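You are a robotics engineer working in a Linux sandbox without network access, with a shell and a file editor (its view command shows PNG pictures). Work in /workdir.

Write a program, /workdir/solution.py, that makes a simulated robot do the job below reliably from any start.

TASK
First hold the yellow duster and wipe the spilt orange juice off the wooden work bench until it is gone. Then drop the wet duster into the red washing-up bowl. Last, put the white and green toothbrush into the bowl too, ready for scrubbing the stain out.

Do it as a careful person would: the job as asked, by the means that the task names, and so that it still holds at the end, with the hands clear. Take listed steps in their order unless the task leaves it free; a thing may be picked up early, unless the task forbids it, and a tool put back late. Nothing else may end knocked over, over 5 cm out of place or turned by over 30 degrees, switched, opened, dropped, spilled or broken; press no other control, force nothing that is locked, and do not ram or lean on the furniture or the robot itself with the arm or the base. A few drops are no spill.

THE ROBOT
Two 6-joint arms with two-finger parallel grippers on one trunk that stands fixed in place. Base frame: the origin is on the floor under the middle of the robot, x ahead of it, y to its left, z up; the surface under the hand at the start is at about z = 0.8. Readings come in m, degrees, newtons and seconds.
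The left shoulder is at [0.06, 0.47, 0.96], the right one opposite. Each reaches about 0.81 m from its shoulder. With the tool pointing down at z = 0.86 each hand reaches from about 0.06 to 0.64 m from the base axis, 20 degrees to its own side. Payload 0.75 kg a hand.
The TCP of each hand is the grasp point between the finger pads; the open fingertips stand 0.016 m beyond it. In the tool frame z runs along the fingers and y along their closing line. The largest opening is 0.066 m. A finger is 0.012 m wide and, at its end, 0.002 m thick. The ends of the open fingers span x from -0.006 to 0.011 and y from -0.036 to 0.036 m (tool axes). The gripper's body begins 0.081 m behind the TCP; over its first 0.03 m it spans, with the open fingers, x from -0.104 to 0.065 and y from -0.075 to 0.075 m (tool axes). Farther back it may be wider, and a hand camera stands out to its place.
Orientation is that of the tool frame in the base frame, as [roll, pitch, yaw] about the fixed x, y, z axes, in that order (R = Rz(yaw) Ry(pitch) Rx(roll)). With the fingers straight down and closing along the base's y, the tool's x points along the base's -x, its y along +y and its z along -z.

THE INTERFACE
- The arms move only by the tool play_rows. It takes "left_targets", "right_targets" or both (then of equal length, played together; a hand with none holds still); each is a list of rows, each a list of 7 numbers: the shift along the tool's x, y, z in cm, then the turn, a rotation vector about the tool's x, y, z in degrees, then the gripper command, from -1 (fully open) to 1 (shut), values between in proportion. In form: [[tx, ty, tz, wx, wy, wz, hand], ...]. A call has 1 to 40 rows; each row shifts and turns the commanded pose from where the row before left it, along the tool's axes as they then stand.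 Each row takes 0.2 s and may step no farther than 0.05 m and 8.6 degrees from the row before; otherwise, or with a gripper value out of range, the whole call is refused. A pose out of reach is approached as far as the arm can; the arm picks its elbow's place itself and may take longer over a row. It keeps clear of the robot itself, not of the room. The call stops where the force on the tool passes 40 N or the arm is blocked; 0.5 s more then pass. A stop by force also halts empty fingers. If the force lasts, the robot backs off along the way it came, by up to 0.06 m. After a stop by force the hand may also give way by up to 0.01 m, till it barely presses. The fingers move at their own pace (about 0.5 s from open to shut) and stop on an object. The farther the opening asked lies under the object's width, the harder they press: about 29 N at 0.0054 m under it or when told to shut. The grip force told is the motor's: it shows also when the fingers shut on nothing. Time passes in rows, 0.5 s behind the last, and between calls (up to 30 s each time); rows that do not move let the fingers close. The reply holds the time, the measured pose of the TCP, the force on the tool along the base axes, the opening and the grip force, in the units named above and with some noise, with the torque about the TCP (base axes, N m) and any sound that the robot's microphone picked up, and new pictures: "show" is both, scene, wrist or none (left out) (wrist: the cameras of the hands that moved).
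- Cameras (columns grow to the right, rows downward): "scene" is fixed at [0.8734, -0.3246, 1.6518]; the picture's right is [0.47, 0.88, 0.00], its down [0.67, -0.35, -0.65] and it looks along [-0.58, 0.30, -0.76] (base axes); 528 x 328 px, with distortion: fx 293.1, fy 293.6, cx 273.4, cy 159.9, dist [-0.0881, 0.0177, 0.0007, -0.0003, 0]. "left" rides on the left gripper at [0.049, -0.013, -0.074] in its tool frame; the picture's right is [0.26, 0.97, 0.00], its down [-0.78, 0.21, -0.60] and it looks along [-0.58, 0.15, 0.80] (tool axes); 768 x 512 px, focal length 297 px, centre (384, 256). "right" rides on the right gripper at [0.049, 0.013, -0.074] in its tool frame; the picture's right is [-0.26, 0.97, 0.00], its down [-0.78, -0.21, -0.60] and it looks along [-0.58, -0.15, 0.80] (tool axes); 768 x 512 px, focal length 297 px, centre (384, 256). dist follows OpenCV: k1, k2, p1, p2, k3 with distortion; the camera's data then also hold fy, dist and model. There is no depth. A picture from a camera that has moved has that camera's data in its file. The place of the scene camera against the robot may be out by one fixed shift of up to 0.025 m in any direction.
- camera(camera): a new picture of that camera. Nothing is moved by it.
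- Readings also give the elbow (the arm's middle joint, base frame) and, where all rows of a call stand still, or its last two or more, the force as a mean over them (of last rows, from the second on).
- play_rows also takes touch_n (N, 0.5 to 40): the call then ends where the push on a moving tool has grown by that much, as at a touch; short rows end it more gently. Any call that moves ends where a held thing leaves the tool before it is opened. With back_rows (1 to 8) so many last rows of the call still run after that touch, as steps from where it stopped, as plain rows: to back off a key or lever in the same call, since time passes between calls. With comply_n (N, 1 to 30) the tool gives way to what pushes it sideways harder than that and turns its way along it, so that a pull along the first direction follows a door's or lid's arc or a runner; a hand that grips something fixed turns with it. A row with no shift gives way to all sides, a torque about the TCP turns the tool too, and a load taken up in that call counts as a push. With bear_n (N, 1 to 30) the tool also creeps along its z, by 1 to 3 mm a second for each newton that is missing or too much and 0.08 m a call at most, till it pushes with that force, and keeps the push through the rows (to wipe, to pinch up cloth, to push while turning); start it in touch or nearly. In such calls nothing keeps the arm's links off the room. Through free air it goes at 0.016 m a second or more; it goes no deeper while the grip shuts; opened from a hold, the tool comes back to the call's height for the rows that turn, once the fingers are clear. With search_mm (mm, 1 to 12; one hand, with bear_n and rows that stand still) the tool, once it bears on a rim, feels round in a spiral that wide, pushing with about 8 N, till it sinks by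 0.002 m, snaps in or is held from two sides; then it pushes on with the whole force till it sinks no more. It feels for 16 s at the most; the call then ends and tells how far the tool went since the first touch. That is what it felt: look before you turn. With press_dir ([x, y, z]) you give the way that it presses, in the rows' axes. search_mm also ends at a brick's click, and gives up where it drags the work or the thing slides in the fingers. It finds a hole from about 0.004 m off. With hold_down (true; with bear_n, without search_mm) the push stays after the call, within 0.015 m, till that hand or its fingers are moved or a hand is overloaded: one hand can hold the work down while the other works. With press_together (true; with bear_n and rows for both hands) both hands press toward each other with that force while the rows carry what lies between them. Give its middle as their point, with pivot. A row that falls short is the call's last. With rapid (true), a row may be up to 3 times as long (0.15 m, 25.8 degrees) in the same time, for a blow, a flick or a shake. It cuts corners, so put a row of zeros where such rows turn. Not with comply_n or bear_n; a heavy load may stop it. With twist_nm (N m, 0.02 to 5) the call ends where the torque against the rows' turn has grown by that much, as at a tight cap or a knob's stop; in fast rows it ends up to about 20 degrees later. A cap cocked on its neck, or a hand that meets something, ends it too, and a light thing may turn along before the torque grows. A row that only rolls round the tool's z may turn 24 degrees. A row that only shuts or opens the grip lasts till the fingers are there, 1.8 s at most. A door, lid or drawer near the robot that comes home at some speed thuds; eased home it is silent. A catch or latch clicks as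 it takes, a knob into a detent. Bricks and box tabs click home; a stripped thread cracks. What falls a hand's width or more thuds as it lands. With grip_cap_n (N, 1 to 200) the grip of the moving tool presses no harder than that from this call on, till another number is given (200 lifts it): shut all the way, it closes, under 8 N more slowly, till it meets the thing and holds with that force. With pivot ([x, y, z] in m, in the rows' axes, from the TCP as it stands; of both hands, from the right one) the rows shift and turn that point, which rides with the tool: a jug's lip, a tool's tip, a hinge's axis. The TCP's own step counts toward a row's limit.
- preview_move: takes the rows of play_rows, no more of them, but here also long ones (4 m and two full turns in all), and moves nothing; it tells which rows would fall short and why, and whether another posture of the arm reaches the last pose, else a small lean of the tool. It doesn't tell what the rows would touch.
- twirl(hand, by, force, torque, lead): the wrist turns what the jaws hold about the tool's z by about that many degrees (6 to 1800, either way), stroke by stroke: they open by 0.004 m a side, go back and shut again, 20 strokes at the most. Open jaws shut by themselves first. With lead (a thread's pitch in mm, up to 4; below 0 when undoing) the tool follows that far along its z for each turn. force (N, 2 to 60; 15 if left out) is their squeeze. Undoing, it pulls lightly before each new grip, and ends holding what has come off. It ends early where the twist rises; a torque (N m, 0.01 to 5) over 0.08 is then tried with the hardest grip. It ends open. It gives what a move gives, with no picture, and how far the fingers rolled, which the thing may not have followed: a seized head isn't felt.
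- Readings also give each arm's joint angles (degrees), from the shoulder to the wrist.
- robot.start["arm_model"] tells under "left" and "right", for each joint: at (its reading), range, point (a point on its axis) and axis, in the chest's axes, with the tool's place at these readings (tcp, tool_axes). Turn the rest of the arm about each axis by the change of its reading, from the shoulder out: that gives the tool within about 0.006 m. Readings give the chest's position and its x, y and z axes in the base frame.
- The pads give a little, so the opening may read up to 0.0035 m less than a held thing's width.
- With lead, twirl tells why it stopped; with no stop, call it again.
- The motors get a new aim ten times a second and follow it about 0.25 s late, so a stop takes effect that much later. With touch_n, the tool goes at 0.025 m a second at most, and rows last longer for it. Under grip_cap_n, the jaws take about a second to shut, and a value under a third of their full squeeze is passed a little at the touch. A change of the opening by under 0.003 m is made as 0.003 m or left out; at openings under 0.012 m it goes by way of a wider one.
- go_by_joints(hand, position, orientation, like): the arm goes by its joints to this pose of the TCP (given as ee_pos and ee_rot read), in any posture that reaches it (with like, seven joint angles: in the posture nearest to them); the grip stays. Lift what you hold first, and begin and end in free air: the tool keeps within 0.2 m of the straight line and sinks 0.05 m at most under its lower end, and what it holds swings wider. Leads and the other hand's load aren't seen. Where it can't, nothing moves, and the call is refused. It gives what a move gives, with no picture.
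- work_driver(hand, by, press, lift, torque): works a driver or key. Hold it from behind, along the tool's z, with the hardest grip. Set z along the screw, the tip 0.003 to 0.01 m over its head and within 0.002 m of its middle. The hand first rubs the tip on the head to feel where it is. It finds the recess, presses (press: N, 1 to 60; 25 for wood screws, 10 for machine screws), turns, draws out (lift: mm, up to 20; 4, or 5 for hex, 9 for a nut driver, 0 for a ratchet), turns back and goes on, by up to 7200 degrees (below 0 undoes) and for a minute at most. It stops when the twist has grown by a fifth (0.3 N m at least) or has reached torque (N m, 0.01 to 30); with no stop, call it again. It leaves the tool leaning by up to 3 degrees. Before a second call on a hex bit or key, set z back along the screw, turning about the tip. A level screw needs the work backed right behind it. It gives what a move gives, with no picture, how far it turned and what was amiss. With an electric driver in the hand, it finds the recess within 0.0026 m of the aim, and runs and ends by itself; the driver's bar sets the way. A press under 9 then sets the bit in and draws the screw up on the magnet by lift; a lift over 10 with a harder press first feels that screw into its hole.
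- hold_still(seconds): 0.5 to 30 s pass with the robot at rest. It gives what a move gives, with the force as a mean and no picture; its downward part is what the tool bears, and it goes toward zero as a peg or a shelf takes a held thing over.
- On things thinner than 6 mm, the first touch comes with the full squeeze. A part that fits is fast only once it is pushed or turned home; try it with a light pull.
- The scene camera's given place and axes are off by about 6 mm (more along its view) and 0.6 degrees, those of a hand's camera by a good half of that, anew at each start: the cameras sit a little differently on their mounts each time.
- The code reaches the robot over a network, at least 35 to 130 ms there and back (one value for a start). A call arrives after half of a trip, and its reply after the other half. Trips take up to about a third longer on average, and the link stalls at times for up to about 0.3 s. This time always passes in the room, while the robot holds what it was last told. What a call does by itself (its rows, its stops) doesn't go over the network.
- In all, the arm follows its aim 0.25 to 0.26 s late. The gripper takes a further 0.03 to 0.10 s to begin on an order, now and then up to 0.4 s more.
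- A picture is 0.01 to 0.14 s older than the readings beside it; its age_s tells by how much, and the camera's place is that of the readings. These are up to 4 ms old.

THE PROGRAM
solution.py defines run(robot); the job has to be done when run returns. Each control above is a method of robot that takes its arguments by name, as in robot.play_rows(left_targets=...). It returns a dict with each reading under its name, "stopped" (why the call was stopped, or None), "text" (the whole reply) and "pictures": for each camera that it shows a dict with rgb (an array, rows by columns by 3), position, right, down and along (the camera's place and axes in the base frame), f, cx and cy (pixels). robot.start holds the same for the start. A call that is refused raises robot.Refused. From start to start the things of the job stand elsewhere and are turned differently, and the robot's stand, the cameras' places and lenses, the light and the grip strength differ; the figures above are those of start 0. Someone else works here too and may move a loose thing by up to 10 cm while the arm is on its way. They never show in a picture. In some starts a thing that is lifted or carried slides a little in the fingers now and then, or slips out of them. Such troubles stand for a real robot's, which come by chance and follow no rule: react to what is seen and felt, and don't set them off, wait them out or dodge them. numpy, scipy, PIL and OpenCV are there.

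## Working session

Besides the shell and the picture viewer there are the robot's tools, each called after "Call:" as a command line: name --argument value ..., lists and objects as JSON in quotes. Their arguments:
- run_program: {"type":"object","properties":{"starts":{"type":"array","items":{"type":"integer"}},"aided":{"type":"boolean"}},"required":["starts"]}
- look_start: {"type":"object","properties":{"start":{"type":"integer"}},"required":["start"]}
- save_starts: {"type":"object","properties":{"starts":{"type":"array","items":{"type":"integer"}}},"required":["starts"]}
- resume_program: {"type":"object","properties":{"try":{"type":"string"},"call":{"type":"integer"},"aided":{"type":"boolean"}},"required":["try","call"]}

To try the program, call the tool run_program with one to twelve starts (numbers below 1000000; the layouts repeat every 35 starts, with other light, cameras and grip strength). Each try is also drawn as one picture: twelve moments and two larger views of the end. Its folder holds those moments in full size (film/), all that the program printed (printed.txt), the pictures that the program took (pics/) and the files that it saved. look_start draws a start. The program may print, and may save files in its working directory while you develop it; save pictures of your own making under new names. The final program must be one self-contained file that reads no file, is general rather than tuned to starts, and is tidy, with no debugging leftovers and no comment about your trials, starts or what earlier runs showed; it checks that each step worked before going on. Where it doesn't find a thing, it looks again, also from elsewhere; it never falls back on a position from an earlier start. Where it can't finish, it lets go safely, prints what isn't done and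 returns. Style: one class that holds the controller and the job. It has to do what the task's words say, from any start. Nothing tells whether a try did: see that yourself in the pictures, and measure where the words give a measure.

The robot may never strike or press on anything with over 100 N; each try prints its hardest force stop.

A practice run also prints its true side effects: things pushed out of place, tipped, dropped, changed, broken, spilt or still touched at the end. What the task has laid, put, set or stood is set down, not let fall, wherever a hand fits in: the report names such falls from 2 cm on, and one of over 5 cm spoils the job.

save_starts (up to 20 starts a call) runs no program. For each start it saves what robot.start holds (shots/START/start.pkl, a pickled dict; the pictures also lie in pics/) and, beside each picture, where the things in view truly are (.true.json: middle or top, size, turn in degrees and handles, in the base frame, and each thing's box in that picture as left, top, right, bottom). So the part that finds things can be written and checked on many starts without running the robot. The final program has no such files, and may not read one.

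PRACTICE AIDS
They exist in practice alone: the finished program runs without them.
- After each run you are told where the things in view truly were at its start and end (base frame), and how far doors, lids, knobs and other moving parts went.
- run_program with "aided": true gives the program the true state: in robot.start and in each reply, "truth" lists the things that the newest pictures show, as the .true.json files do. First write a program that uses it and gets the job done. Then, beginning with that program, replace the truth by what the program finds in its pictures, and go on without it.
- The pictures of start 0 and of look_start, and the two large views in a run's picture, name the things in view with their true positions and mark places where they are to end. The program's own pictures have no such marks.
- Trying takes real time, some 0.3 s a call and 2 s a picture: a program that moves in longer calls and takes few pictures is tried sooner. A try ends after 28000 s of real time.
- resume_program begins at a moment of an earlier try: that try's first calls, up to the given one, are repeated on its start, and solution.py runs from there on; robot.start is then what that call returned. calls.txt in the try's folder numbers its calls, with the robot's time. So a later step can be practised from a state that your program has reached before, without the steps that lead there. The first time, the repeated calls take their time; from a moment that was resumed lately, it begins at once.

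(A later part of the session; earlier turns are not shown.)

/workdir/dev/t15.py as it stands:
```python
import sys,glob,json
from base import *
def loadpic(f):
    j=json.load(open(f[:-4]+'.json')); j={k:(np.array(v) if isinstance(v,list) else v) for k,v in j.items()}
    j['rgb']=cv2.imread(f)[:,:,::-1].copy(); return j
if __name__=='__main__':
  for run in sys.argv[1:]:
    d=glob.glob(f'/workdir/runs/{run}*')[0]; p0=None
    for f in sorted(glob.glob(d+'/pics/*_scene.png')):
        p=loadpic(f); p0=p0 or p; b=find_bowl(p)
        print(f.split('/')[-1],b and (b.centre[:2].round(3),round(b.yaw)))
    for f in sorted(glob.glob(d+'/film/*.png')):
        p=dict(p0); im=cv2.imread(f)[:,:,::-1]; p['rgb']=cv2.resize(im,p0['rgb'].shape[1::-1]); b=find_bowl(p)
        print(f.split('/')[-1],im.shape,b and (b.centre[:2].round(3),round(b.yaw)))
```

View /workdir/runs/028_start1216/film.png

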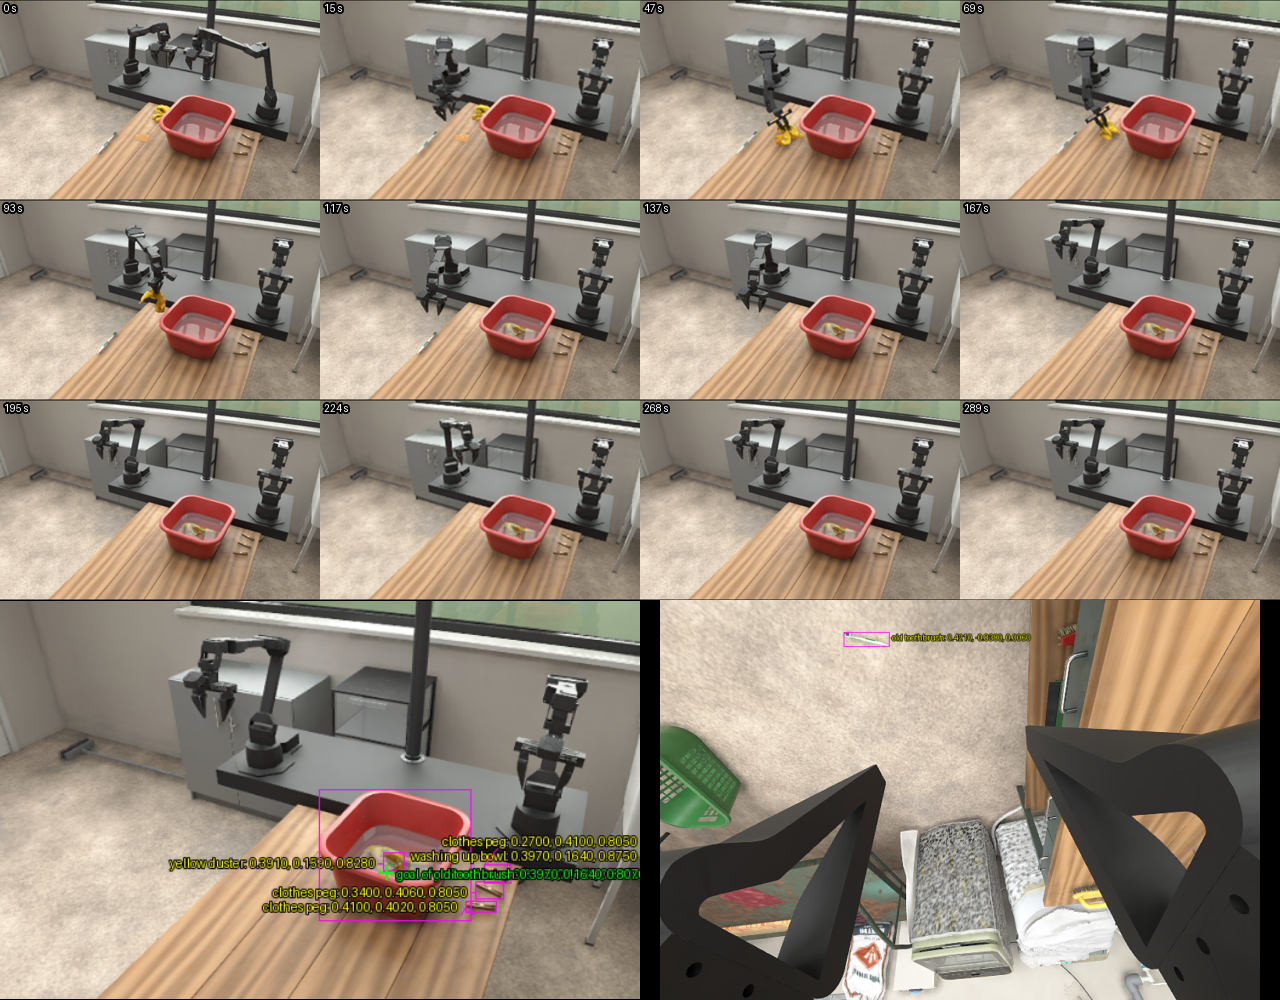

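```bash
cd /workdir && ls && ls dev && md5sum solution.py && cat dev/build.sh && cat dev/fin.py
```

```text
__pycache__
dev
pics
runs
shots
solution.py
start0
a.txt
a1.py
b.txt
base.py
bowl0.py
build.sh
dev1.py
dev2.py
dev3.py
dev4.py
dev5.py
dev6.py
dev7.py
e1.py
e2.py
e3.py
fin.py
final_v1.py
geo.py
hook.py
lg.sh
lib0.py
lib1.py
m0.png
m1.png
m2.png
m2.py
m3.py
m_0.txt
m_18.txt
m_27.txt
m_9.txt
mock.py
mont.py
o0.png
o1.png
o1.txt
o2.txt
p1_vision.py
p1_vision.v1
p1_vision.v2
p2_arm.py
p2_arm.v1
p3_job.py
p3_job.v1
p3_job.v2
pv.py
s.png
s2.png
show.py
sm.py
sp0.py
sp1.py
t1.py
t10.py
t11.py
t12.py
t13.py
t14.py
t15.py
t16.py
t17.py
t18.py
t19.py
t2.py
t20.py
t21.py
t3.py
t4.py
t5.py
t6.py
t7.py
t8.py
t9.py
tc.py
tg.py
tv.py
w0.png
c87c93b9949a1e904153ec02ad7063e2  solution.py
#!/bin/bash
# build.sh final | dev [extra.py]
cd /workdir/dev
cat p1_vision.py p2_arm.py p3_job.py > base.py
if [ "$1" = final ]; then cp base.py ../solution.py; else cat base.py hook.py $2 > ../solution.py; fi
python -m py_compile ../solution.py && python -m pyflakes base.py 2>/dev/null; wc -l base.py
import sys,glob
from base import *
from t15 import loadpic
from mont import montage
ims=[]
for d in sorted(glob.glob(f'/workdir/runs/{sys.argv[1]}*')):
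    name=d[-4:]
    sc=loadpic(d+'/pics/000_scene.png'); b=find_bowl(sc)
    du=find_duster(sc,np.array([0.52,b.centre[1],0.8]),(0.38,0.56)); c=at_height(du.centre+[0.24,-0.012,0],0.8)
    films=sorted(glob.glob(d+'/film/*.png')); row=[]
    u=(project(sc,(c+b.centre+0.05*Z)/2)*640/528).astype(int)
    for f in (films[0],films[-1]):
        im=cv2.copyMakeBorder(cv2.imread(f),150,150,150,150,0)[u[1]+150-105:u[1]+150+95,u[0]+150-115:u[0]+150+115]
        im=cv2.resize(im,(320,278),interpolation=cv2.INTER_CUBIC); cv2.putText(im,name,(3,14),0,0.5,(0,255,0),1); ims.append(im)
    last=[f for f in sorted(glob.glob(d+'/pics/*.png')) if 'scene' not in f][-1]
    im=cv2.resize(cv2.imread(last)[:,90:678],(320,278),interpolation=cv2.INTER_AREA); ims.append(im)
cv2.imwrite('s.png',montage(ims,6))
```

```bash
cd /workdir && cat dev/p3_job.py
```

```text
# ----------------------------------------------------------------- the job

class Setback(Exception):
    """A step went wrong; a new attempt may put it right."""


class Job:
    """Drives both arms and carries out the three steps of the job."""

    HAND = hand_points()
    ATTEMPTS = 6

    def __init__(self, robot):
        self.robot, self.reading = robot, robot.start
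        self.aim = {hand: self.pose(hand) for hand in SHOULDER}
        self.opening = dict.fromkeys(SHOULDER, FULL_OPENING)
        self.hand = None                        # the hand that works on the bench
        self.has_duster = False
        self.grasp = {}                         # how a hand holds the toothbrush
        self.scene_shift = np.zeros(3)
        self.bowl = self.spill = self.duster = self.brush = None

    # readings

    def pose(self, hand):
        axes = Rotation.from_euler("xyz", self.reading[hand + "_ee_rot"], degrees=True).as_matrix()
        return Pose(np.array(self.reading[hand + "_ee_pos"]), axes)

    def look(self, camera):
        picture = dict(self.robot.camera(camera=camera)["pictures"][camera])
        if camera == "scene":
            picture["position"] = picture["position"] + self.scene_shift
        return picture

    def grips_brush(self, hand):
        return 0.002 < self.reading[hand + "_width"] < 0.022

    def feels_cloth(self):
        return self.reading[self.hand + "_width"] > 0.0015

    def check_duster(self):
        """The duster must be felt between the fingers or, if the fold is thin, be seen at their tips."""
        pose = self.pose(self.hand)
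        tips = grid(drawn_back(pose, -0.022).position, (0.012, 0.015), 0.002, *pose.axes.T[:2])
        if not self.feels_cloth() and share(self.look(self.hand), tips, is_yellow) < 0.2:
            self.has_duster = False
            raise Setback("the duster is not in the fingers")

    # moves

    def play(self, hand, poses, bear=None):
        """Lead the commanded pose through poses, a row each; False if the move was cut short."""
        command = 1 - 2 * self.opening[hand] / FULL_OPENING
        for first in range(0, len(poses), 40):
            way = [self.aim[hand], *poses[first:first + 40]]
            rows = [[*(100 * (b.position - a.position) @ a.axes), *turn_between(a, b), command]
                    for a, b in zip(way, way[1:])]
            call = {hand + "_targets": np.array(rows).tolist()}
            if bear:
                call.update(bear_n=bear, press_dir=(-Z @ way[0].axes).tolist())
            self.reading = self.robot.play_rows(**call)
            cut_short = self.reading["stopped"] or "out of reach" in self.reading["text"]
            here, aim = self.pose(hand), way[-1]
            if cut_short:
                aim = here
            elif bear:
                aim = Pose(at_height(aim.position, here.position[2] - 0.008), aim.axes)
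            self.aim[hand] = aim
            if hand in self.grasp and self.reading[hand + "_width"] < 0.0005:
                del self.grasp[hand]
                raise Setback("the toothbrush has slipped out")
            if cut_short:
                return False
        return True

    def glide(self, hand, goal, step=0.03):
        """Go in a straight line; a stop may be mere friction, so try once more, slowly."""
        if not any(self.play(hand, straight(self.aim[hand], goal, size)) for size in (step, step / 2)):
            raise Setback(f"the {hand} arm was stopped")

    def travel(self, hand, goal):
        """Go by the joints to a pose in free air."""
        for _ in range(3):
            if self.play(hand, self.route(hand, goal)):
                return
            if self.has_duster and hand == self.hand:
                self.check_duster()
        raise Setback(f"the {hand} arm was stopped")

    def settle(self, hand, goal, tolerance, axes=(1, 1, 1)):
        """Make up for the soft joints until the readings agree with the goal along these axes."""
        for _ in range(3):
            here, aim = self.pose(hand), self.aim[hand]
            error = (goal.position - here.position) * axes
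            if np.linalg.norm(error) < tolerance:
                break
            self.glide(hand, Pose(aim.position + error, goal.axes @ here.axes.T @ aim.axes))

    def nudge(self, hand, shift, step=0.03):
        self.glide(hand, shifted(self.aim[hand], shift), step)

    def back_off(self, hand, distance):
        self.glide(hand, drawn_back(self.aim[hand], distance))

    def grip(self, hand, opening, rows=1, bear=None):
        """Set the opening; a stop by force halts the fingers, so they are then told once more."""
        self.opening[hand] = opening
        if not self.play(hand, [self.aim[hand]] * rows, bear):
            self.play(hand, [self.aim[hand]] * rows, bear)

    def touch_down(self, hand):
        """Lower the fingertips the last millimetres, until they stop following."""
        for _ in range(4):
            height = self.pose(hand).position[2]
            self.play(hand, [self.aim[hand]] * 5, bear=3)
            if height - self.pose(hand).position[2] < 0.007:
                break
        for _ in range(12):
            height = self.pose(hand).position[2]
            self.nudge(hand, -0.003 * Z)
            if height - self.pose(hand).position[2] < 0.0012:
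                break

    def park(self, hand):
        self.travel(hand, Pose(SHOULDER[hand] + [0.24, 0.0, 0.15], tool_axes(0, 10)))

    # planning

    def points(self, pose, grasp=None):
        local = np.vstack([self.HAND, brush_points(grasp)]) if grasp else self.HAND
        return pose.position + local @ pose.axes.T

    def cost(self, hand, poses, grasp=None):
        """The cost of the worst of these poses: strain, and nearness to the bowl and the bench."""
        worst = max(strain(hand, pose) for pose in poses)
        if worst == np.inf:
            return worst
        points = [self.points(pose, grasp) for pose in poses]
        body = min(cloud[:len(self.HAND)][self.HAND[:, 2] < -0.08, 2].min() for cloud in points) - BENCH_Z
        room = off_bowl(self.bowl, np.vstack(points))
        if room < 0.005 or body < 0.014:
            return np.inf
        return worst + 6 * ramp(room, 0.045, 0.005) ** 2 + 2 * ramp(body, 0.035, 0.014) ** 2

    def route(self, hand, goal):
        """Rows along a straight line in joint space, arched as far as the bowl and the bench need."""
        def room(pose):
            points = self.points(pose, self.grasp.get(hand))
            height = points[:, 2].min() - BENCH_Z
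            if self.has_duster and hand == self.hand:
                points = np.vstack([points, spots_round(pose.position - DUSTER_HANG * Z, 0.04)])
            return min(height, off_bowl(self.bowl, points)) if self.bowl else height

        start, end = joints_at(hand, self.aim[hand]), joints_at(hand, goal)
        needed = min(0.05, room(self.aim[hand]), room(goal)) - 0.004
        best, most = None, -np.inf
        for arch in range(0, 36, 3):
            parts = np.linspace(0, 1, int(np.abs(end - start).max() / 7 + arch / 2) + 3)[1:-1]
            postures = start + np.outer(parts, end - start)
            postures[:, 1] -= arch * ramp(np.minimum(parts, 1 - parts), 0.0, 0.15)
            way = [pose_at(hand, joints) for joints in postures]
            least = min(map(room, way))
            if least > most:
                best, most = way, least
            if least >= needed:
                break
        way = [self.aim[hand], *best, goal]
        return [pose for a, b in zip(way, way[1:]) for pose in straight(a, b, 0.045)]

    def leanings(self, hand, point, aside=0):
        """Priced ways to hold a hand over a point; cheapest upright, facing outward or so far aside."""
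        outward = azimuth(point - SHOULDER[hand]) + aside
        return [((turn / 70) ** 2 + (pitch / 35) ** 2 + (roll / 20) ** 2, tool_axes(outward + turn, pitch, roll))
                for turn, pitch, roll in product(range(-60, 61, 15), range(0, 49, 6), range(-20, 21, 10))]

    # finding things

    def view(self, hand, point, distance, aside=0):
        """A hand's picture of a point from this distance; None if the arm can't get there."""
        views = [(price, Pose(point - distance * axes @ SIGHT, axes))
                 for price, axes in self.leanings(hand, point, aside)]
        view = cheapest(views, lambda pose: self.cost(hand, [pose]))
        if view is None:
            return None
        self.travel(hand, view)
        return self.look(hand)

    def overviews(self, hand):
        """Fresh pictures of the bench: the scene camera's, then a hand's from several places."""
        yield self.look("scene")
        outward = azimuth(self.bowl.centre - SHOULDER[hand])
        lookouts = (-20, 0.42, 15), (-30, 0.5, 30), (0, 0.52, 35), (-10, 0.33, 0), (25, 0.42, 15)
        for turn, radius, pitch in lookouts:
            place = SHOULDER[hand] + radius * rot(Z, outward + turn) @ X
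            self.travel(hand, Pose(at_height(place, 1.12), tool_axes(outward + turn, pitch)))
            yield self.look(hand)
        self.park(hand)
        yield self.look("scene")

    def bowl_views(self, hand):
        """Fresh pictures into the bowl: by this hand, by the scene camera, by the other hand."""
        point = at_height(self.bowl.centre, RIM_Z - 0.04)
        yield self.view(hand, point, 0.26) or self.look(hand)
        self.park(hand)
        yield self.look("scene")
        picture = self.view(OTHER[hand], point, 0.26) or self.look(OTHER[hand])
        self.park(OTHER[hand])
        yield picture

    def anywhere(self, finder, picture):
        return finder(picture, np.array([0.52, self.bowl.centre[1], BENCH_Z]), (0.38, 0.56))

    def sightings(self, finder, point, distance):
        """What the working hand's camera finds near a point, from one side after the other."""
        for aside in (0, 50, -50):
            picture = self.view(self.hand, point, distance, aside)
            found = picture and finder(picture, point, (0.19, 0.17))
            if found:
                yield found

    def confirm(self, finder, guess, distance):
        """Look at a thing from nearby, and once more if it lies well off where it was expected."""
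        for _ in range(2):
            point = guess.centre
            guess = next(self.sightings(finder, point, distance), None)
            if not guess or np.linalg.norm(guess.centre - point) < 0.04:
                break
        return guess

    def locate(self, finder, distance, pictures=()):
        """Find a thing on the bench in any overview, and confirm it with the hand's camera."""
        for picture in chain(pictures, self.overviews(self.hand)):
            guess = self.anywhere(finder, picture)
            found = guess and self.confirm(finder, guess, distance)
            if found:
                return found
        return None

    def refit_bowl(self):
        self.bowl = find_bowl(self.look("scene"), self.bowl) or self.bowl

    def check_bowl(self):
        before = self.bowl
        self.refit_bowl()
        if np.linalg.norm(self.bowl.centre - before.centre) > 0.025:
            raise Setback("the bowl has been moved")

    def choose_hand(self):
        """Find the bowl, and take for the bench work the hand that is nearer to the duster."""
        pictures = [self.robot.start["pictures"][camera] for camera in ("scene", *SHOULDER)]
        self.bowl = find_bowl(pictures[0])
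        if not self.bowl:
            for hand in SHOULDER:
                self.park(hand)
            self.bowl = next(filter(None, map(find_bowl, [self.look("scene"), *pictures[1:]])), None)
        if not self.bowl:
            raise Setback("the bowl is nowhere to be seen")
        for picture in chain(pictures, *map(self.overviews, SHOULDER)):
            duster = self.anywhere(find_duster, picture)
            if duster:
                self.hand = min(SHOULDER, key=lambda hand: np.linalg.norm(duster.centre - SHOULDER[hand]))
                return
        raise Setback("the duster is nowhere to be seen")

    def survey(self):
        """Find the spill and the toothbrush, and by them the error of the scene camera's place."""
        self.choose_hand()
        self.park(OTHER[self.hand])
        self.refit_bowl()
        scene, wrist = self.look("scene"), self.robot.start["pictures"][self.hand]
        self.brush = self.locate(find_brush, 0.19, [wrist, scene])
        rough = self.locate(find_spill, 0.2, [scene, wrist]) or self.anywhere(find_spill, scene)
        if not rough:
            raise Setback("the juice is nowhere to be seen")
        # Glare on the juice hides a part of it, and another part from another side.
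        patches = [patch for patch in (rough, *self.sightings(find_spill, rough.centre, 0.14))
                   if np.linalg.norm(patch.centre - rough.centre) < 0.06]
        largest = max(patches, key=lambda patch: patch.area)
        self.spill = largest._replace(points=np.vstack([patch.points for patch in patches]))
        far_spill = find_spill(scene, largest.centre, (0.19, 0.17))
        pairs = [(patch, far_spill) for patch in patches if far_spill and 0.7 < patch.area / far_spill.area < 1.4]
        pairs.append((self.brush, self.brush and find_brush(scene, self.brush.centre, (0.19, 0.17))))
        shifts = [near.centre - far.centre for near, far in pairs
                  if far and np.linalg.norm(near.centre - far.centre) < 0.045]
        if shifts:
            shift = np.mean(shifts, axis=0)
            self.scene_shift = self.scene_shift + shift
            self.bowl = Bowl(self.bowl.centre + shift, self.bowl.yaw)

    # the duster

    def pinch(self, cloth, options):
        """Pinch up the cloth seen at these points, in the cheapest of these priced poses."""
        hand = self.hand
        pose = cheapest(options, lambda pose: self.cost(hand, [pose, drawn_back(pose, 0.06)]))
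        if pose is None:
            raise Setback("the duster lies out of reach")
        self.travel(hand, drawn_back(pose, 0.1))
        self.glide(hand, drawn_back(pose, 0.055))
        if share(self.look(hand), cloth[None], is_wood) > 0.35:
            raise Setback("the duster is no longer where it was seen")
        self.glide(hand, shifted(pose, 0.015 * Z), 0.012)
        self.grip(hand, FULL_OPENING, rows=10, bear=3)
        self.grip(hand, 0.0, rows=2, bear=3)
        self.has_duster = True
        self.back_off(hand, 0.06)
        for rise in (0.15, 0.1, 0.05):
            raised = shifted(self.aim[hand], rise * Z)
            if self.cost(hand, [raised]) < np.inf:
                self.glide(hand, raised)
                break
        self.check_duster()

    def take_duster(self):
        duster = self.locate(find_duster, 0.15)
        if not duster:
            raise Setback("the duster is nowhere to be seen")
        self.duster = self.duster or duster
        spots = [spot for spot in spots_round(duster.centre, 0.06)
                 if np.linalg.norm(duster.points - spot, axis=1).min() < 0.003]
< truncated lines 323-433 >
...NING, rows=4)

    def duster_is_in_bowl(self):
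        """Look for the duster in the bowl; if it hangs over the rim, take it up from there."""
        for picture in self.bowl_views(self.hand):
            inside, on_rim = duster_in_bowl(picture, self.bowl)
            if len(on_rim) > 40:
                spot = on_rim[np.linalg.norm(on_rim - on_rim.mean(0), axis=1).argmin()]
                here, *beside = beyond_wall(self.bowl, [spot, spot + 0.01 * X, spot + 0.01 * Y])
                across = azimuth(beside - here)
                self.pinch(on_rim, [(pitch / 20, tips_at(spot + 0.018 * Z, tool_axes(across + turn, pitch)))
                                    for turn, pitch in product((0, 180), range(0, 51, 10))])
                return False
            if inside or self.anywhere(find_duster, picture):
                return inside
        return False

    def drop_duster(self):
        if self.has_duster:
            self.release_over_bowl()
        if not self.duster_is_in_bowl():
            if not self.has_duster:
                self.take_duster()
            raise Setback("the duster has missed the bowl")

    # the toothbrush

    def plan_grasp(self, brush, offsets, rolls, skews):
        options = [(((pitch - 15) / 20) ** 2 + (roll / 10) ** 2 + (skew / 14) ** 2 + (offset / 0.045) ** 3,
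                    (Brush(brush.centre, end * brush.axis), Grasp(offset, pitch, roll, skew)))
                   for end, offset, pitch, roll, skew in product((1, -1), offsets, range(0, 41, 5), rolls, skews)]
        return cheapest(options, lambda option: self.cost(
            self.hand, [drawn_back(grasping(*option), distance) for distance in (0.0, 0.09)]))

    def retrace(self, brush, grasp, leeway, tip=None):
        """Move the toothbrush's known line onto what the hand's camera shows, if that is near enough.

        Also gives where its far end shows, for comparison at the next look.
        """
        picture = self.look(self.hand)
        seen, length = trace_brush(picture, brush, leeway) or (brush, 0.0)
        near, far = (free_end(picture, seen, side * length / 2) for side in (-1, 1))
        known = (brush.centre - seen.centre) @ seen.axis
        middle = known if near is None else (BRUSH_LENGTH - length) / 2
        centre = seen.centre + middle * seen.axis
        astray = abs(middle - known) > 0.03 or abs(middle) + length / 2 > BRUSH_LENGTH / 2 + 0.055
        if far is not None:
            expected, tolerance = (centre + BRUSH_LENGTH / 2 * seen.axis, 0.055) if tip is None else (tip, 0.03)
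            astray |= np.linalg.norm(far - expected) > tolerance
        if astray or length < 0.08 or abs(middle - grasp.offset) > length / 2:
            raise Setback("the toothbrush is no longer where it was seen")
        return Brush(centre, seen.axis), tip if far is None else far

    def pick(self, brush, grasp):
        """Bring the fingers down round the toothbrush by sight, and shut them."""
        hand = self.hand
        self.travel(hand, drawn_back(grasping(brush, grasp), 0.09))
        brush, tip = self.retrace(brush, grasp, 0.03)
        self.opening[hand] = 0.056 if abs(grasp.skew) > 20 else 0.044
        self.glide(hand, drawn_back(grasping(brush, grasp), 0.04))
        brush, tip = self.retrace(brush, grasp, 0.015, tip)
        pose = grasping(brush, grasp)
        low = shifted(pose, (0.011 + self.opening[hand] / 2 * np.sin(np.radians(abs(grasp.roll)))) * Z)
        self.settle(hand, drawn_back(pose, 0.035), 0.005)
        self.nudge(hand, low.position - self.pose(hand).position, 0.012)
        self.settle(hand, low, 0.003, axes=(1, 1, 0))
        self.touch_down(hand)
        if abs(grasp.skew) < 10 and abs(grasp.roll) <= 10:      # else a finger hides most of it
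            self.retrace(brush, grasp, 0.012, tip)
        if abs(grasp.roll) > 5:
            self.grip(hand, 0.026)
            self.touch_down(hand)
        self.grip(hand, 0.0, rows=2)
        if not self.grips_brush(hand):
            raise Setback("the fingers have missed the toothbrush")
        self.grasp[hand] = grasp._replace(skew=0)

    def plan_laying(self, hand, spot, headings, rolls, hover, limit=np.inf):
        """The best pose to lay the held toothbrush level near a spot."""
        grasp = self.grasp.get(hand, Grasp(0.0, 15, 0, 0))
        options = [((roll / 25) ** 2 + (np.linalg.norm(point - spot) / 0.05) ** 2,
                    grasping(Brush(point, rot(Z, heading) @ X), grasp._replace(roll=roll)))
                   for point, heading, roll in product(spots_round(spot, 0.04), headings, rolls)]
        return cheapest(options, lambda pose: self.cost(
            hand, [drawn_back(pose, distance) for distance in np.linspace(0, hover, 4)], grasp), limit)

    def plan_into_bowl(self, hand, limit=np.inf):
        floor = at_height(self.bowl.centre, BRUSH_Z + BOWL_FLOOR)
        return self.plan_laying(hand, floor, range(0, 360, 20), (-15, 0, 15), 0.17, limit)

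    def lay(self, hand, pose):
        """Lower the held thing until it rests, and only then let go of it."""
        self.glide(hand, shifted(pose, 0.016 * Z), 0.015)
        self.touch_down(hand)
        self.grasp.pop(hand, None)
        self.grip(hand, 0.04, rows=2)

    def draw_nearer(self):
        """Slide an awkwardly held toothbrush to the wiped place, pointing away from the shoulder."""
        hand = self.hand
        spot = at_height(self.spill.centre - 0.03 * X, BRUSH_Z)
        outward = azimuth(spot - SHOULDER[hand])
        pose = self.plan_laying(hand, spot, outward + np.array([-15, 0, 15]), [self.grasp[hand].roll], 0.08)
        if pose is None:
            raise Setback("there is no place to slide the toothbrush to")
        self.nudge(hand, 0.025 * Z)
        self.glide(hand, shifted(pose, 0.022 * Z), 0.012)
        self.lay(hand, pose)
        self.back_off(hand, 0.08)
        self.grip(hand, FULL_OPENING)

    def rake_nearer(self, brush):
        """Reach over a toothbrush that is too far off to grasp, and pull it in with shut fingers."""
        hand = self.hand
        along = np.clip((SHOULDER[hand] - brush.centre) @ brush.axis, -0.05, 0.05)
        way = at_height(brush.centre + along * brush.axis - SHOULDER[hand], 0.0)
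        behind = SHOULDER[hand] + min(np.linalg.norm(way) + 0.03, FULL_REACH) * unit(way)
        inward = unit(at_height(self.spill.centre - behind, 0.0))
        above, *sweep = (
            tips_at(at_height(behind + back * inward, BENCH_Z + height), tool_axes(azimuth(way), pitch))
            for back, height, pitch in ((0.07, 0.05, 45), (0.0, 0.04, 54), (0.0, 0.012, 54),
                                        (0.02, 0.0, 48), (0.12, 0.0, 32), (0.12, 0.09, 32)))
        room = min(off_bowl(self.bowl, self.points(pose)) for pose in sweep)
        if np.linalg.norm(way) > FULL_REACH or room < 0.015:
            raise Setback("the toothbrush lies out of reach")
        self.opening[hand] = 0.0
        self.travel(hand, above)
        for pose in sweep:
            self.play(hand, straight(self.aim[hand], pose, 0.008))
        self.grip(hand, FULL_OPENING)

    def take_brush(self):
        """Pick the toothbrush off the bench; False if it isn't there."""
        offsets = (0.0,) if self.plan_into_bowl(self.hand, EASY) else (0.03, 0.04)
        for _ in range(3):
            brush = self.locate(find_brush, 0.16)
            if not brush:
                return False
            firm = self.plan_grasp(brush, offsets, range(-10, 11, 5), (-8, 0, 8))
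            plan = firm or self.plan_grasp(brush, (0.04, 0.06, 0.07), range(-30, 31, 10), range(-40, 41, 10))
            if plan is None:
                self.rake_nearer(brush)
                continue
            self.pick(*plan)
            if firm:
                self.back_off(self.hand, 0.1)
                return True
            self.draw_nearer()
        raise Setback("the toothbrush lies out of reach")

    def plan_handover(self, giver, taker, catch):
        """Poses for both hands on the level toothbrush, low over the bench beside the bowl."""
        side, held = np.sign(SHOULDER[taker][1]), self.grasp[giver]
        nearest = min(self.duster.centre[0], self.bowl.centre[0] - 0.1)
        options = []
        for ahead, across, z, heading, give, take in product((0.14, 0.1, 0.06, 0.03), (0.0, 0.025, 0.05, 0.075),
                                                             (1.0, 1.02, 1.04), (0, 15, 30), (60, 70), (50, 60)):
            centre = np.array([nearest + ahead, self.spill.centre[1] + side * across, z])
            axis = rot(Z, side * heading) @ X
            options.append((10 * (0.14 - ahead) + 15 * across + 15 * (z - 1),
                            (grasping(Brush(centre, axis), held._replace(roll=side * give)),
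                             grasping(Brush(centre, -axis), catch._replace(roll=side * take)))))
        return cheapest(options, lambda poses: (
            self.cost(giver, [poses[0], drawn_back(poses[0], 0.1)], held)
            + self.cost(taker, [drawn_back(poses[1], -0.015), drawn_back(poses[1], 0.1)])))

    def offer_brush(self, giver, offer, meeting, catch):
        """Move the toothbrush in before the other hand's camera; gives that hand's pose to grasp it."""
        pictures, goals = [], []
        for distance in (0.07, 0.0):
            self.glide(giver, drawn_back(offer, distance))
            here = self.pose(giver)
            turn = here.axes @ offer.axes.T
            goals.append(Pose(here.position + turn @ (meeting.position - offer.position), turn @ meeting.axes))
            pictures.append(self.look(OTHER[giver]))
        shift = find_offered_brush(pictures, goals, catch)
        return goals[-1] if shift is None else shifted(goals[-1], shift)

    def raise_brush(self, giver, offer, meeting, catch):
        """Offer the toothbrush ever higher, until the other hand need not sink toward the bowl for it."""
        for _ in range(3):
            goal = self.offer_brush(giver, offer, meeting, catch)
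            low = meeting.position[2] - goal.position[2]
            if low < 0.012:
                return goal
            offer = shifted(offer, low * Z)
        if self.cost(OTHER[giver], [goal]) == np.inf:
            raise Setback("the hands can't meet clear of the bowl")
        return goal

    def hand_over(self, giver):
        """Pass the toothbrush to the other hand; the giver lets go only once the taker grips it."""
        taker = OTHER[giver]
        catch = Grasp(0.06 - self.grasp[giver].offset, 15, 0, 0)
        plan = self.plan_handover(giver, taker, catch)
        if plan is None:
            raise Setback("the hands can't meet")
        offer, meeting = plan
        self.travel(giver, drawn_back(offer, 0.07))
        self.travel(taker, drawn_back(meeting, 0.1))
        for depth in (0.012, 0.028):
            goal = drawn_back(self.raise_brush(giver, offer, meeting, catch), -depth)
            self.glide(taker, drawn_back(goal, 0.055))
            self.settle(taker, drawn_back(goal, 0.055), 0.005)
            self.nudge(taker, goal.position - self.pose(taker).position, 0.012)
            self.settle(taker, goal, 0.005)
            self.grip(taker, 0.0, rows=2)
            if self.grips_brush(taker):
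                self.grasp = {taker: catch}
                self.grip(giver, FULL_OPENING, rows=2)
                self.back_off(giver, 0.1)
                self.back_off(taker, 0.1)
                self.park(giver)
                return
            self.grip(taker, FULL_OPENING)
            self.back_off(taker, 0.11)
        raise Setback("the other hand has missed the toothbrush")

    def brush_is_in_bowl(self, hand):
        return (brush_in_bowl(self.look(hand), self.bowl)
                or any(brush_in_bowl(picture, self.bowl) for picture in self.bowl_views(hand)))

    def put_brush_in_bowl(self):
        self.refit_bowl()
        if not self.grasp and not self.take_brush():
            if self.brush_is_in_bowl(self.hand):
                return
            raise Setback("the toothbrush is nowhere to be seen")
        if self.hand in self.grasp and not self.plan_into_bowl(self.hand, 2 * EASY):
            self.hand_over(self.hand)
        hand, = self.grasp
        pose = self.plan_into_bowl(hand)
        if pose is None:
            raise Setback("the bowl's floor lies out of reach")
        self.travel(hand, drawn_back(pose, 0.17))
        self.check_bowl()
        self.lay(hand, pose)
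        self.back_off(hand, 0.18)
        self.grip(hand, FULL_OPENING)
        if not self.brush_is_in_bowl(hand):
            raise Setback("the toothbrush doesn't show in the bowl")

    # the whole

    def holds(self, hand):
        return hand in self.grasp or (self.has_duster and hand == self.hand)

    def regroup(self):
        """After a setback: open empty hands and get both clear of the bench and of each other."""
        for hand in sorted(SHOULDER, key=self.holds):
            if not self.holds(hand):
                self.grip(hand, FULL_OPENING)
            height = self.pose(hand).position[2]
            apart = np.linalg.norm(self.pose(hand).position - self.pose(OTHER[hand]).position)
            if height < 0.94 or apart < 0.15:
                self.back_off(hand, max(0.98 - height, 0.08))
            if self.hand == OTHER[hand] and not self.holds(hand):
                self.park(hand)

    def let_go(self):
        """Set down whatever is still held, on the bench or else in the bowl."""
        for hand in filter(self.holds, SHOULDER):
            spot = at_height(self.spill.centre - 0.05 * X, BRUSH_Z)
            pose = self.plan_laying(hand, spot, range(0, 360, 20), (-15, 0, 15), 0.17) or self.plan_into_bowl(hand)
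            with suppress(Setback, self.robot.Refused):
                if pose:
                    self.travel(hand, drawn_back(pose, 0.17))
                    self.lay(hand, pose)
            self.grasp.pop(hand, None)
            self.grip(hand, FULL_OPENING)
        self.has_duster = False

    def attempt(self, step):
        for _ in range(self.ATTEMPTS):
            try:
                step()
                return True
            except (Setback, self.robot.Refused) as setback:
                print(f"Setback: {setback}")
            with suppress(Setback, self.robot.Refused):
                self.regroup()
        return False

    def run(self):
        steps = [(self.wipe_up_juice, "wipe up the juice"),
                 (self.drop_duster, "drop the duster into the bowl"),
                 (self.put_brush_in_bowl, "put the toothbrush into the bowl")]
        while steps and self.attempt(steps[0][0]):
            print(f"Done: {steps.pop(0)[1]}")
        with suppress(Setback, self.robot.Refused):
            self.let_go()
            self.regroup()
            for hand in SHOULDER:
                self.park(hand)
        for _, name in steps:
            print(f"NOT done: {name}")


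def run(robot):
    Job(robot).run()
```

```bash
cd /workdir && sed -n 318,440p dev/p3_job.py; ls runs | tail -14; ls runs/028*1216; cat runs/028*1216/printed.txt; tail -n +80 runs/028*1216/calls.txt | head -30
```

```text
        if not duster:
            raise Setback("the duster is nowhere to be seen")
        self.duster = self.duster or duster
        spots = [spot for spot in spots_round(duster.centre, 0.06)
                 if np.linalg.norm(duster.points - spot, axis=1).min() < 0.003]
        options = [(price + (np.linalg.norm(spot - duster.centre) / 0.025) ** 2,
                    tips_at(at_height(spot, BENCH_Z + 0.005), axes))
                   for spot, (price, axes) in product(spots, self.leanings(self.hand, duster.centre))]
        self.pinch(duster.points, options)

    def strokes(self, patch, side, trim, keep_off):
        """The corners of a zigzag over a patch, along the bench.

        They keep off the toothbrush; trim draws in those farthest off and those nearest to the bowl.
        """
        low, high = patch.points.min(0), patch.points.max(0)
        middle = at_height((low + high) / 2, BENCH_Z + 0.005)
        length, width = np.maximum((high - low)[:2] / 2, [0.025, 0.012])
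        corners = middle + [[length + 0.014 if number % 2 else -length - 0.022, (width + 0.008) * side * lane, 0]
                            for number, lane in enumerate((0, 0, 0.5, 1, 1, 0, -0.5, -1, -1))]
        keep_off = np.clip(off_brush(self.brush, patch.points) - 0.015, keep_off, 0.07)
        farthest = np.linalg.norm(corners - SHOULDER[self.hand], axis=1).max() + 0.001 - trim
        nearest = beyond_wall(self.bowl, corners).min() - 0.001 + trim / 3

        def drawn_in(corner):
            ends = [middle + part * (corner - middle) for part in np.linspace(1, 0.4, 13)]
            return next((end for end in ends if off_brush(self.brush, end) > keep_off
                         and np.linalg.norm(end - SHOULDER[self.hand]) < farthest
                         and beyond_wall(self.bowl, end)[0] > nearest), ends[-1])

        return [drawn_in(corner) for corner in corners]

    def wipe(self, patch, side, keep_off):
        """Lay the duster down short of the patch and rub it to and fro, pressing lightly."""
        hand = self.hand
        self.brush = self.anywhere(find_brush, self.look("scene")) or self.brush
        leanings = self.leanings(hand, patch.centre)
        options = []
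        for trim in (0.0, 0.012, 0.024, 0.036, 0.05, 0.08):
            corners = self.strokes(patch, side, trim, keep_off)
            corners.insert(0, corners[0] + [-0.05, 0.0, 0.16])
            options += [(price + trim / 0.01, [tips_at(corner, axes) for corner in corners])
                        for price, axes in leanings]
        plan = cheapest(options, lambda poses: self.cost(hand, poses))
        if plan is None:
            raise Setback("the juice lies out of reach")
        above, landing, *corners = plan
        self.travel(hand, above)
        self.check_duster()
        self.glide(hand, shifted(landing, 0.012 * Z), 0.02)
        self.grip(hand, 0.0, rows=7, bear=3)
        done = 0
        for corner in corners:
            level = Pose(at_height(corner.position, self.aim[hand].position[2]), corner.axes)
            if not self.play(hand, straight(self.aim[hand], level, 0.015), bear=3) and not self.feels_cloth():
                break
            done += np.linalg.norm((self.pose(hand).position - corner.position)[:2]) < 0.035
        self.glide(hand, shifted(landing, 0.03 * Z))
        self.glide(hand, above)
        self.check_duster()
        if done < len(corners) - 1:
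            raise Setback("the strokes fell short")

    def juice_left(self):
        """Look past the hanging duster at the place of the spill; None if it is clean."""
        hand, centre = self.hand, self.spill.centre
        heading = -90 * np.sign(SHOULDER[hand][1])
        for back in (0.19, 0.16, 0.22):
            point = at_height(centre - back * X, 0.99)
            views = [(pitch / 10, Pose(point, tool_axes(heading, pitch))) for pitch in (0, 5, 10, 15, 20)]
            view = cheapest(views, lambda pose: self.cost(hand, [pose]))
            if view is None:
                continue
            self.travel(hand, view)
            for camera in (hand, "scene"):
                picture = self.look(camera)
                rest = find_spill(picture, centre, (0.16, 0.09), 0.00015 if camera == hand else 0.0005)
                if rest and np.linalg.norm(rest.centre - centre) < 0.08:
                    return rest
                if share(picture, grid(centre, (0.055, 0.055), 0.002), is_wood) > 0.85:
                    return None
        raise Setback("the place of the spill can't be seen")

    def wipe_up_juice(self):
        if not self.spill:
            self.survey()
        if not self.has_duster:
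            self.take_duster()
        for side in (1, -1):
            self.wipe(self.spill, side, keep_off=0.035)
        for side in (1, -1, 1):
            rest = self.juice_left()
            if not rest:
                return
            self.wipe(rest, side, keep_off=0.02)
        if self.juice_left():
            raise Setback("juice is left on the bench")

    def release_over_bowl(self):
        hand = self.hand
        self.refit_bowl()
        outward = azimuth(self.bowl.centre - SHOULDER[hand])
        options = []
        for short, pitch, z in product(np.arange(0, 0.1, 0.01), range(0, 86, 5), np.arange(1.0, 1.15, 0.02)):
            point = at_height(self.bowl.centre - short * rot(Z, outward) @ X, z)
            options.append(((short / 0.035) ** 2 + (pitch / 70) ** 2 + 8 * (z - 1),
                            tips_at(point, tool_axes(outward, pitch))))
        pose = cheapest(options, lambda pose: self.cost(hand, [pose]))
        if pose is None:
            raise Setback("the bowl lies out of reach")
        self.travel(hand, pose)
        self.grip(hand, 0.0, rows=3)
        self.check_duster()
        self.check_bowl()
        self.has_duster = False
        self.grip(hand, FULL_OPENING, rows=4)

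    def duster_is_in_bowl(self):
        """Look for the duster in the bowl; if it hangs over the rim, take it up from there."""
        for picture in self.bowl_views(self.hand):
            inside, on_rim = duster_in_bowl(picture, self.bowl)
            if len(on_rim) > 40:
                spot = on_rim[np.linalg.norm(on_rim - on_rim.mean(0), axis=1).argmin()]
027_start1183
027_start1186
028_start1190
028_start1193
028_start1196
028_start1197
028_start1199
028_start1203
028_start1207
028_start1209
028_start1213
028_start1215
028_start1216
028_start1219
calls.txt
film
film.png
pics
printed.txt
solution.py
Done: wipe up the juice
Done: drop the duster into the bowl
Setback: the toothbrush is no longer where it was seen
Setback: the toothbrush has slipped out
Setback: the toothbrush is nowhere to be seen
Setback: the toothbrush is nowhere to be seen
Setback: the toothbrush is nowhere to be seen
Setback: the toothbrush is nowhere to be seen
NOT done: put the toothbrush into the bowl
80 121.6 s play_rows
81 121.7 s camera
82 122.7 s play_rows
83 122.8 s camera
84 123.8 s play_rows
85 124.8 s play_rows
86 126.3 s play_rows
87 127.9 s play_rows
88 128.7 s play_rows
89 128.8 s camera
90 130.0 s play_rows
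91 131.4 s play_rows
92 133.0 s play_rows
93 133.8 s play_rows
94 134.8 s play_rows
95 135.9 s play_rows
96 137.3 s play_rows
97 137.4 s camera
98 137.8 s camera
99 141.3 s play_rows
100 141.4 s camera
101 143.8 s play_rows
102 143.8 s camera
103 147.0 s play_rows
104 147.0 s camera
105 150.0 s play_rows
106 150.1 s camera
107 153.0 s play_rows
108 153.0 s camera
109 157.8 s play_rows
```

```bash
cd /workdir/dev && python fin.py 028 && cat p2_arm.py
```

```text
# -------------------------------------------------------------------- arms

def tool_axes(heading, pitch=0.0, roll=0.0):
    """Fingers down, camera facing the heading; pitch swings the tips forward, roll to the left."""
    return rot(Z, heading) @ rot(X, roll) @ rot(Y, -pitch) @ np.diag([-1.0, 1.0, -1.0])


def tips_at(point, axes):
    """The pose that has the middle of the finger pads' ends at a point."""
    return Pose(point - axes @ PAD, axes)


def shifted(pose, shift):
    return Pose(pose.position + shift, pose.axes)


def drawn_back(pose, distance):
    return shifted(pose, -distance * pose.axes[:, 2])


def turn_between(start, end):
    """The rotation vector (degrees, tool axes) that leads from one pose to another."""
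    return Rotation.from_matrix(start.axes.T @ end.axes).as_rotvec(degrees=True)


def straight(start, end, step):
    """Poses along a straight line, at most one row apart."""
    shift, turn = end.position - start.position, turn_between(start, end)
    count = int(max(np.linalg.norm(shift) / step, np.linalg.norm(turn) / 8.5)) + 1
    return [Pose(start.position + shift * part, start.axes @ rot(turn, part))
            for part in np.arange(1, count + 1) / count]


def joints_at(hand, pose):
    """Swing, upper-arm pitch, elbow bend and the three wrist angles that give a pose."""
    wrist = drawn_back(pose, HAND_LENGTH).position - SHOULDER[hand]
    cosine = (wrist @ wrist - UPPER_ARM ** 2 - FOREARM ** 2) / (2 * UPPER_ARM * FOREARM)
    bend = np.arccos(np.clip(cosine, -1, 1))
    pitch = (np.arctan2(np.hypot(*wrist[:2]), wrist[2])
             - np.arctan2(FOREARM * np.sin(bend), UPPER_ARM + FOREARM * np.cos(bend)))
    rest = (rot(Z, azimuth(wrist)) @ rot(Y, np.degrees(pitch + bend))).T @ pose.axes
    return np.r_[azimuth(wrist), np.degrees([pitch, bend, np.arctan2(rest[1, 2], rest[0, 2]),
                                             np.arccos(np.clip(rest[2, 2], -1, 1)),
                                             np.arctan2(rest[2, 1], -rest[2, 0])])]


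def pose_at(hand, joints):
    upper = rot(Z, joints[0]) @ rot(Y, joints[1])
    lower = upper @ rot(Y, joints[2])
    axes = lower @ Rotation.from_euler("ZYZ", joints[3:], degrees=True).as_matrix()
    return Pose(SHOULDER[hand] + UPPER_ARM * upper[:, 2] + FOREARM * lower[:, 2] + HAND_LENGTH * axes[:, 2], axes)


def strain(hand, pose):
    """The cost of a pose for the arm: a stretched elbow or a straight wrist; infinite out of reach."""
    joints = joints_at(hand, pose)
    if (joints < JOINT_RANGE[0]).any() or (joints > JOINT_RANGE[1]).any():
        return np.inf
    return 3 * ramp(joints[2], 55, 30) ** 2 + 2 * ramp(joints[4], 30, 12) ** 2


def hand_points():
    """Points that fill the open fingers, the rail, the camera's mount and the wrist (tool frame)."""
    def block(x, y, z):
        return list(product(*(np.linspace(a, b, int((b - a) / 0.02) + 2) for a, b in (x, y, z))))

    fingers = [block((-x, x), (-y, y), (z, z))
               for x, y, z in np.linspace([0.011, 0.036, 0.016], [0.025, 0.065, -0.064], 5)]
    return np.vstack([*fingers, block((-0.035, 0.035), (-0.08, 0.08), (-0.12, -0.081)),
                      block((-0.108, 0.068), (-0.03, 0.03), (-0.12, -0.081)),
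                      block((-0.04, 0.04), (-0.04, 0.04), (-0.2, -0.14))])


def brush_points(grasp):
    """Points along a held toothbrush (tool frame)."""
    along = grasp.offset + np.linspace(-0.5, 0.5, 10) * BRUSH_LENGTH
    return PAD + along[:, None] * (rot(Y, grasp.pitch) @ -X)


def grasping(brush, grasp):
    """The pose that holds a toothbrush behind its middle, the longer part ahead of the fingers."""
    axes = tool_axes(azimuth(brush.axis) + grasp.skew, grasp.pitch, grasp.roll)
    return tips_at(brush.centre - grasp.offset * brush.axis, axes)


def off_bowl(bowl, points):
    """How near the points come to the bowl's wall, from inside, outside or above."""
    beside = np.abs(beyond_wall(bowl, points) + BOWL_LIP / 2) - BOWL_LIP / 2
    above = points[:, 2] - RIM_Z
    return np.where(above > 0, np.hypot(np.maximum(beside, 0), above), beside).min()


def off_brush(brush, points):
    """The least level distance from the points to the toothbrush."""
    if brush is None:
        return np.inf
    offsets = np.atleast_2d(points) - brush.centre
    along = np.clip(offsets @ brush.axis, -BRUSH_LENGTH / 2, BRUSH_LENGTH / 2)
    return np.linalg.norm((offsets - np.outer(along, brush.axis))[:, :2], axis=1).min()


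def cheapest(options, cost, limit=np.inf):
    """Of (price, option) pairs the option with the least price plus cost, if that is under limit."""
    best, least = None, limit
    for price, option in sorted(options, key=lambda pair: pair[0]):
        if price >= least:
            break
        total = price + cost(option)
        if total < least:
            best, least = option, total
    return best
```

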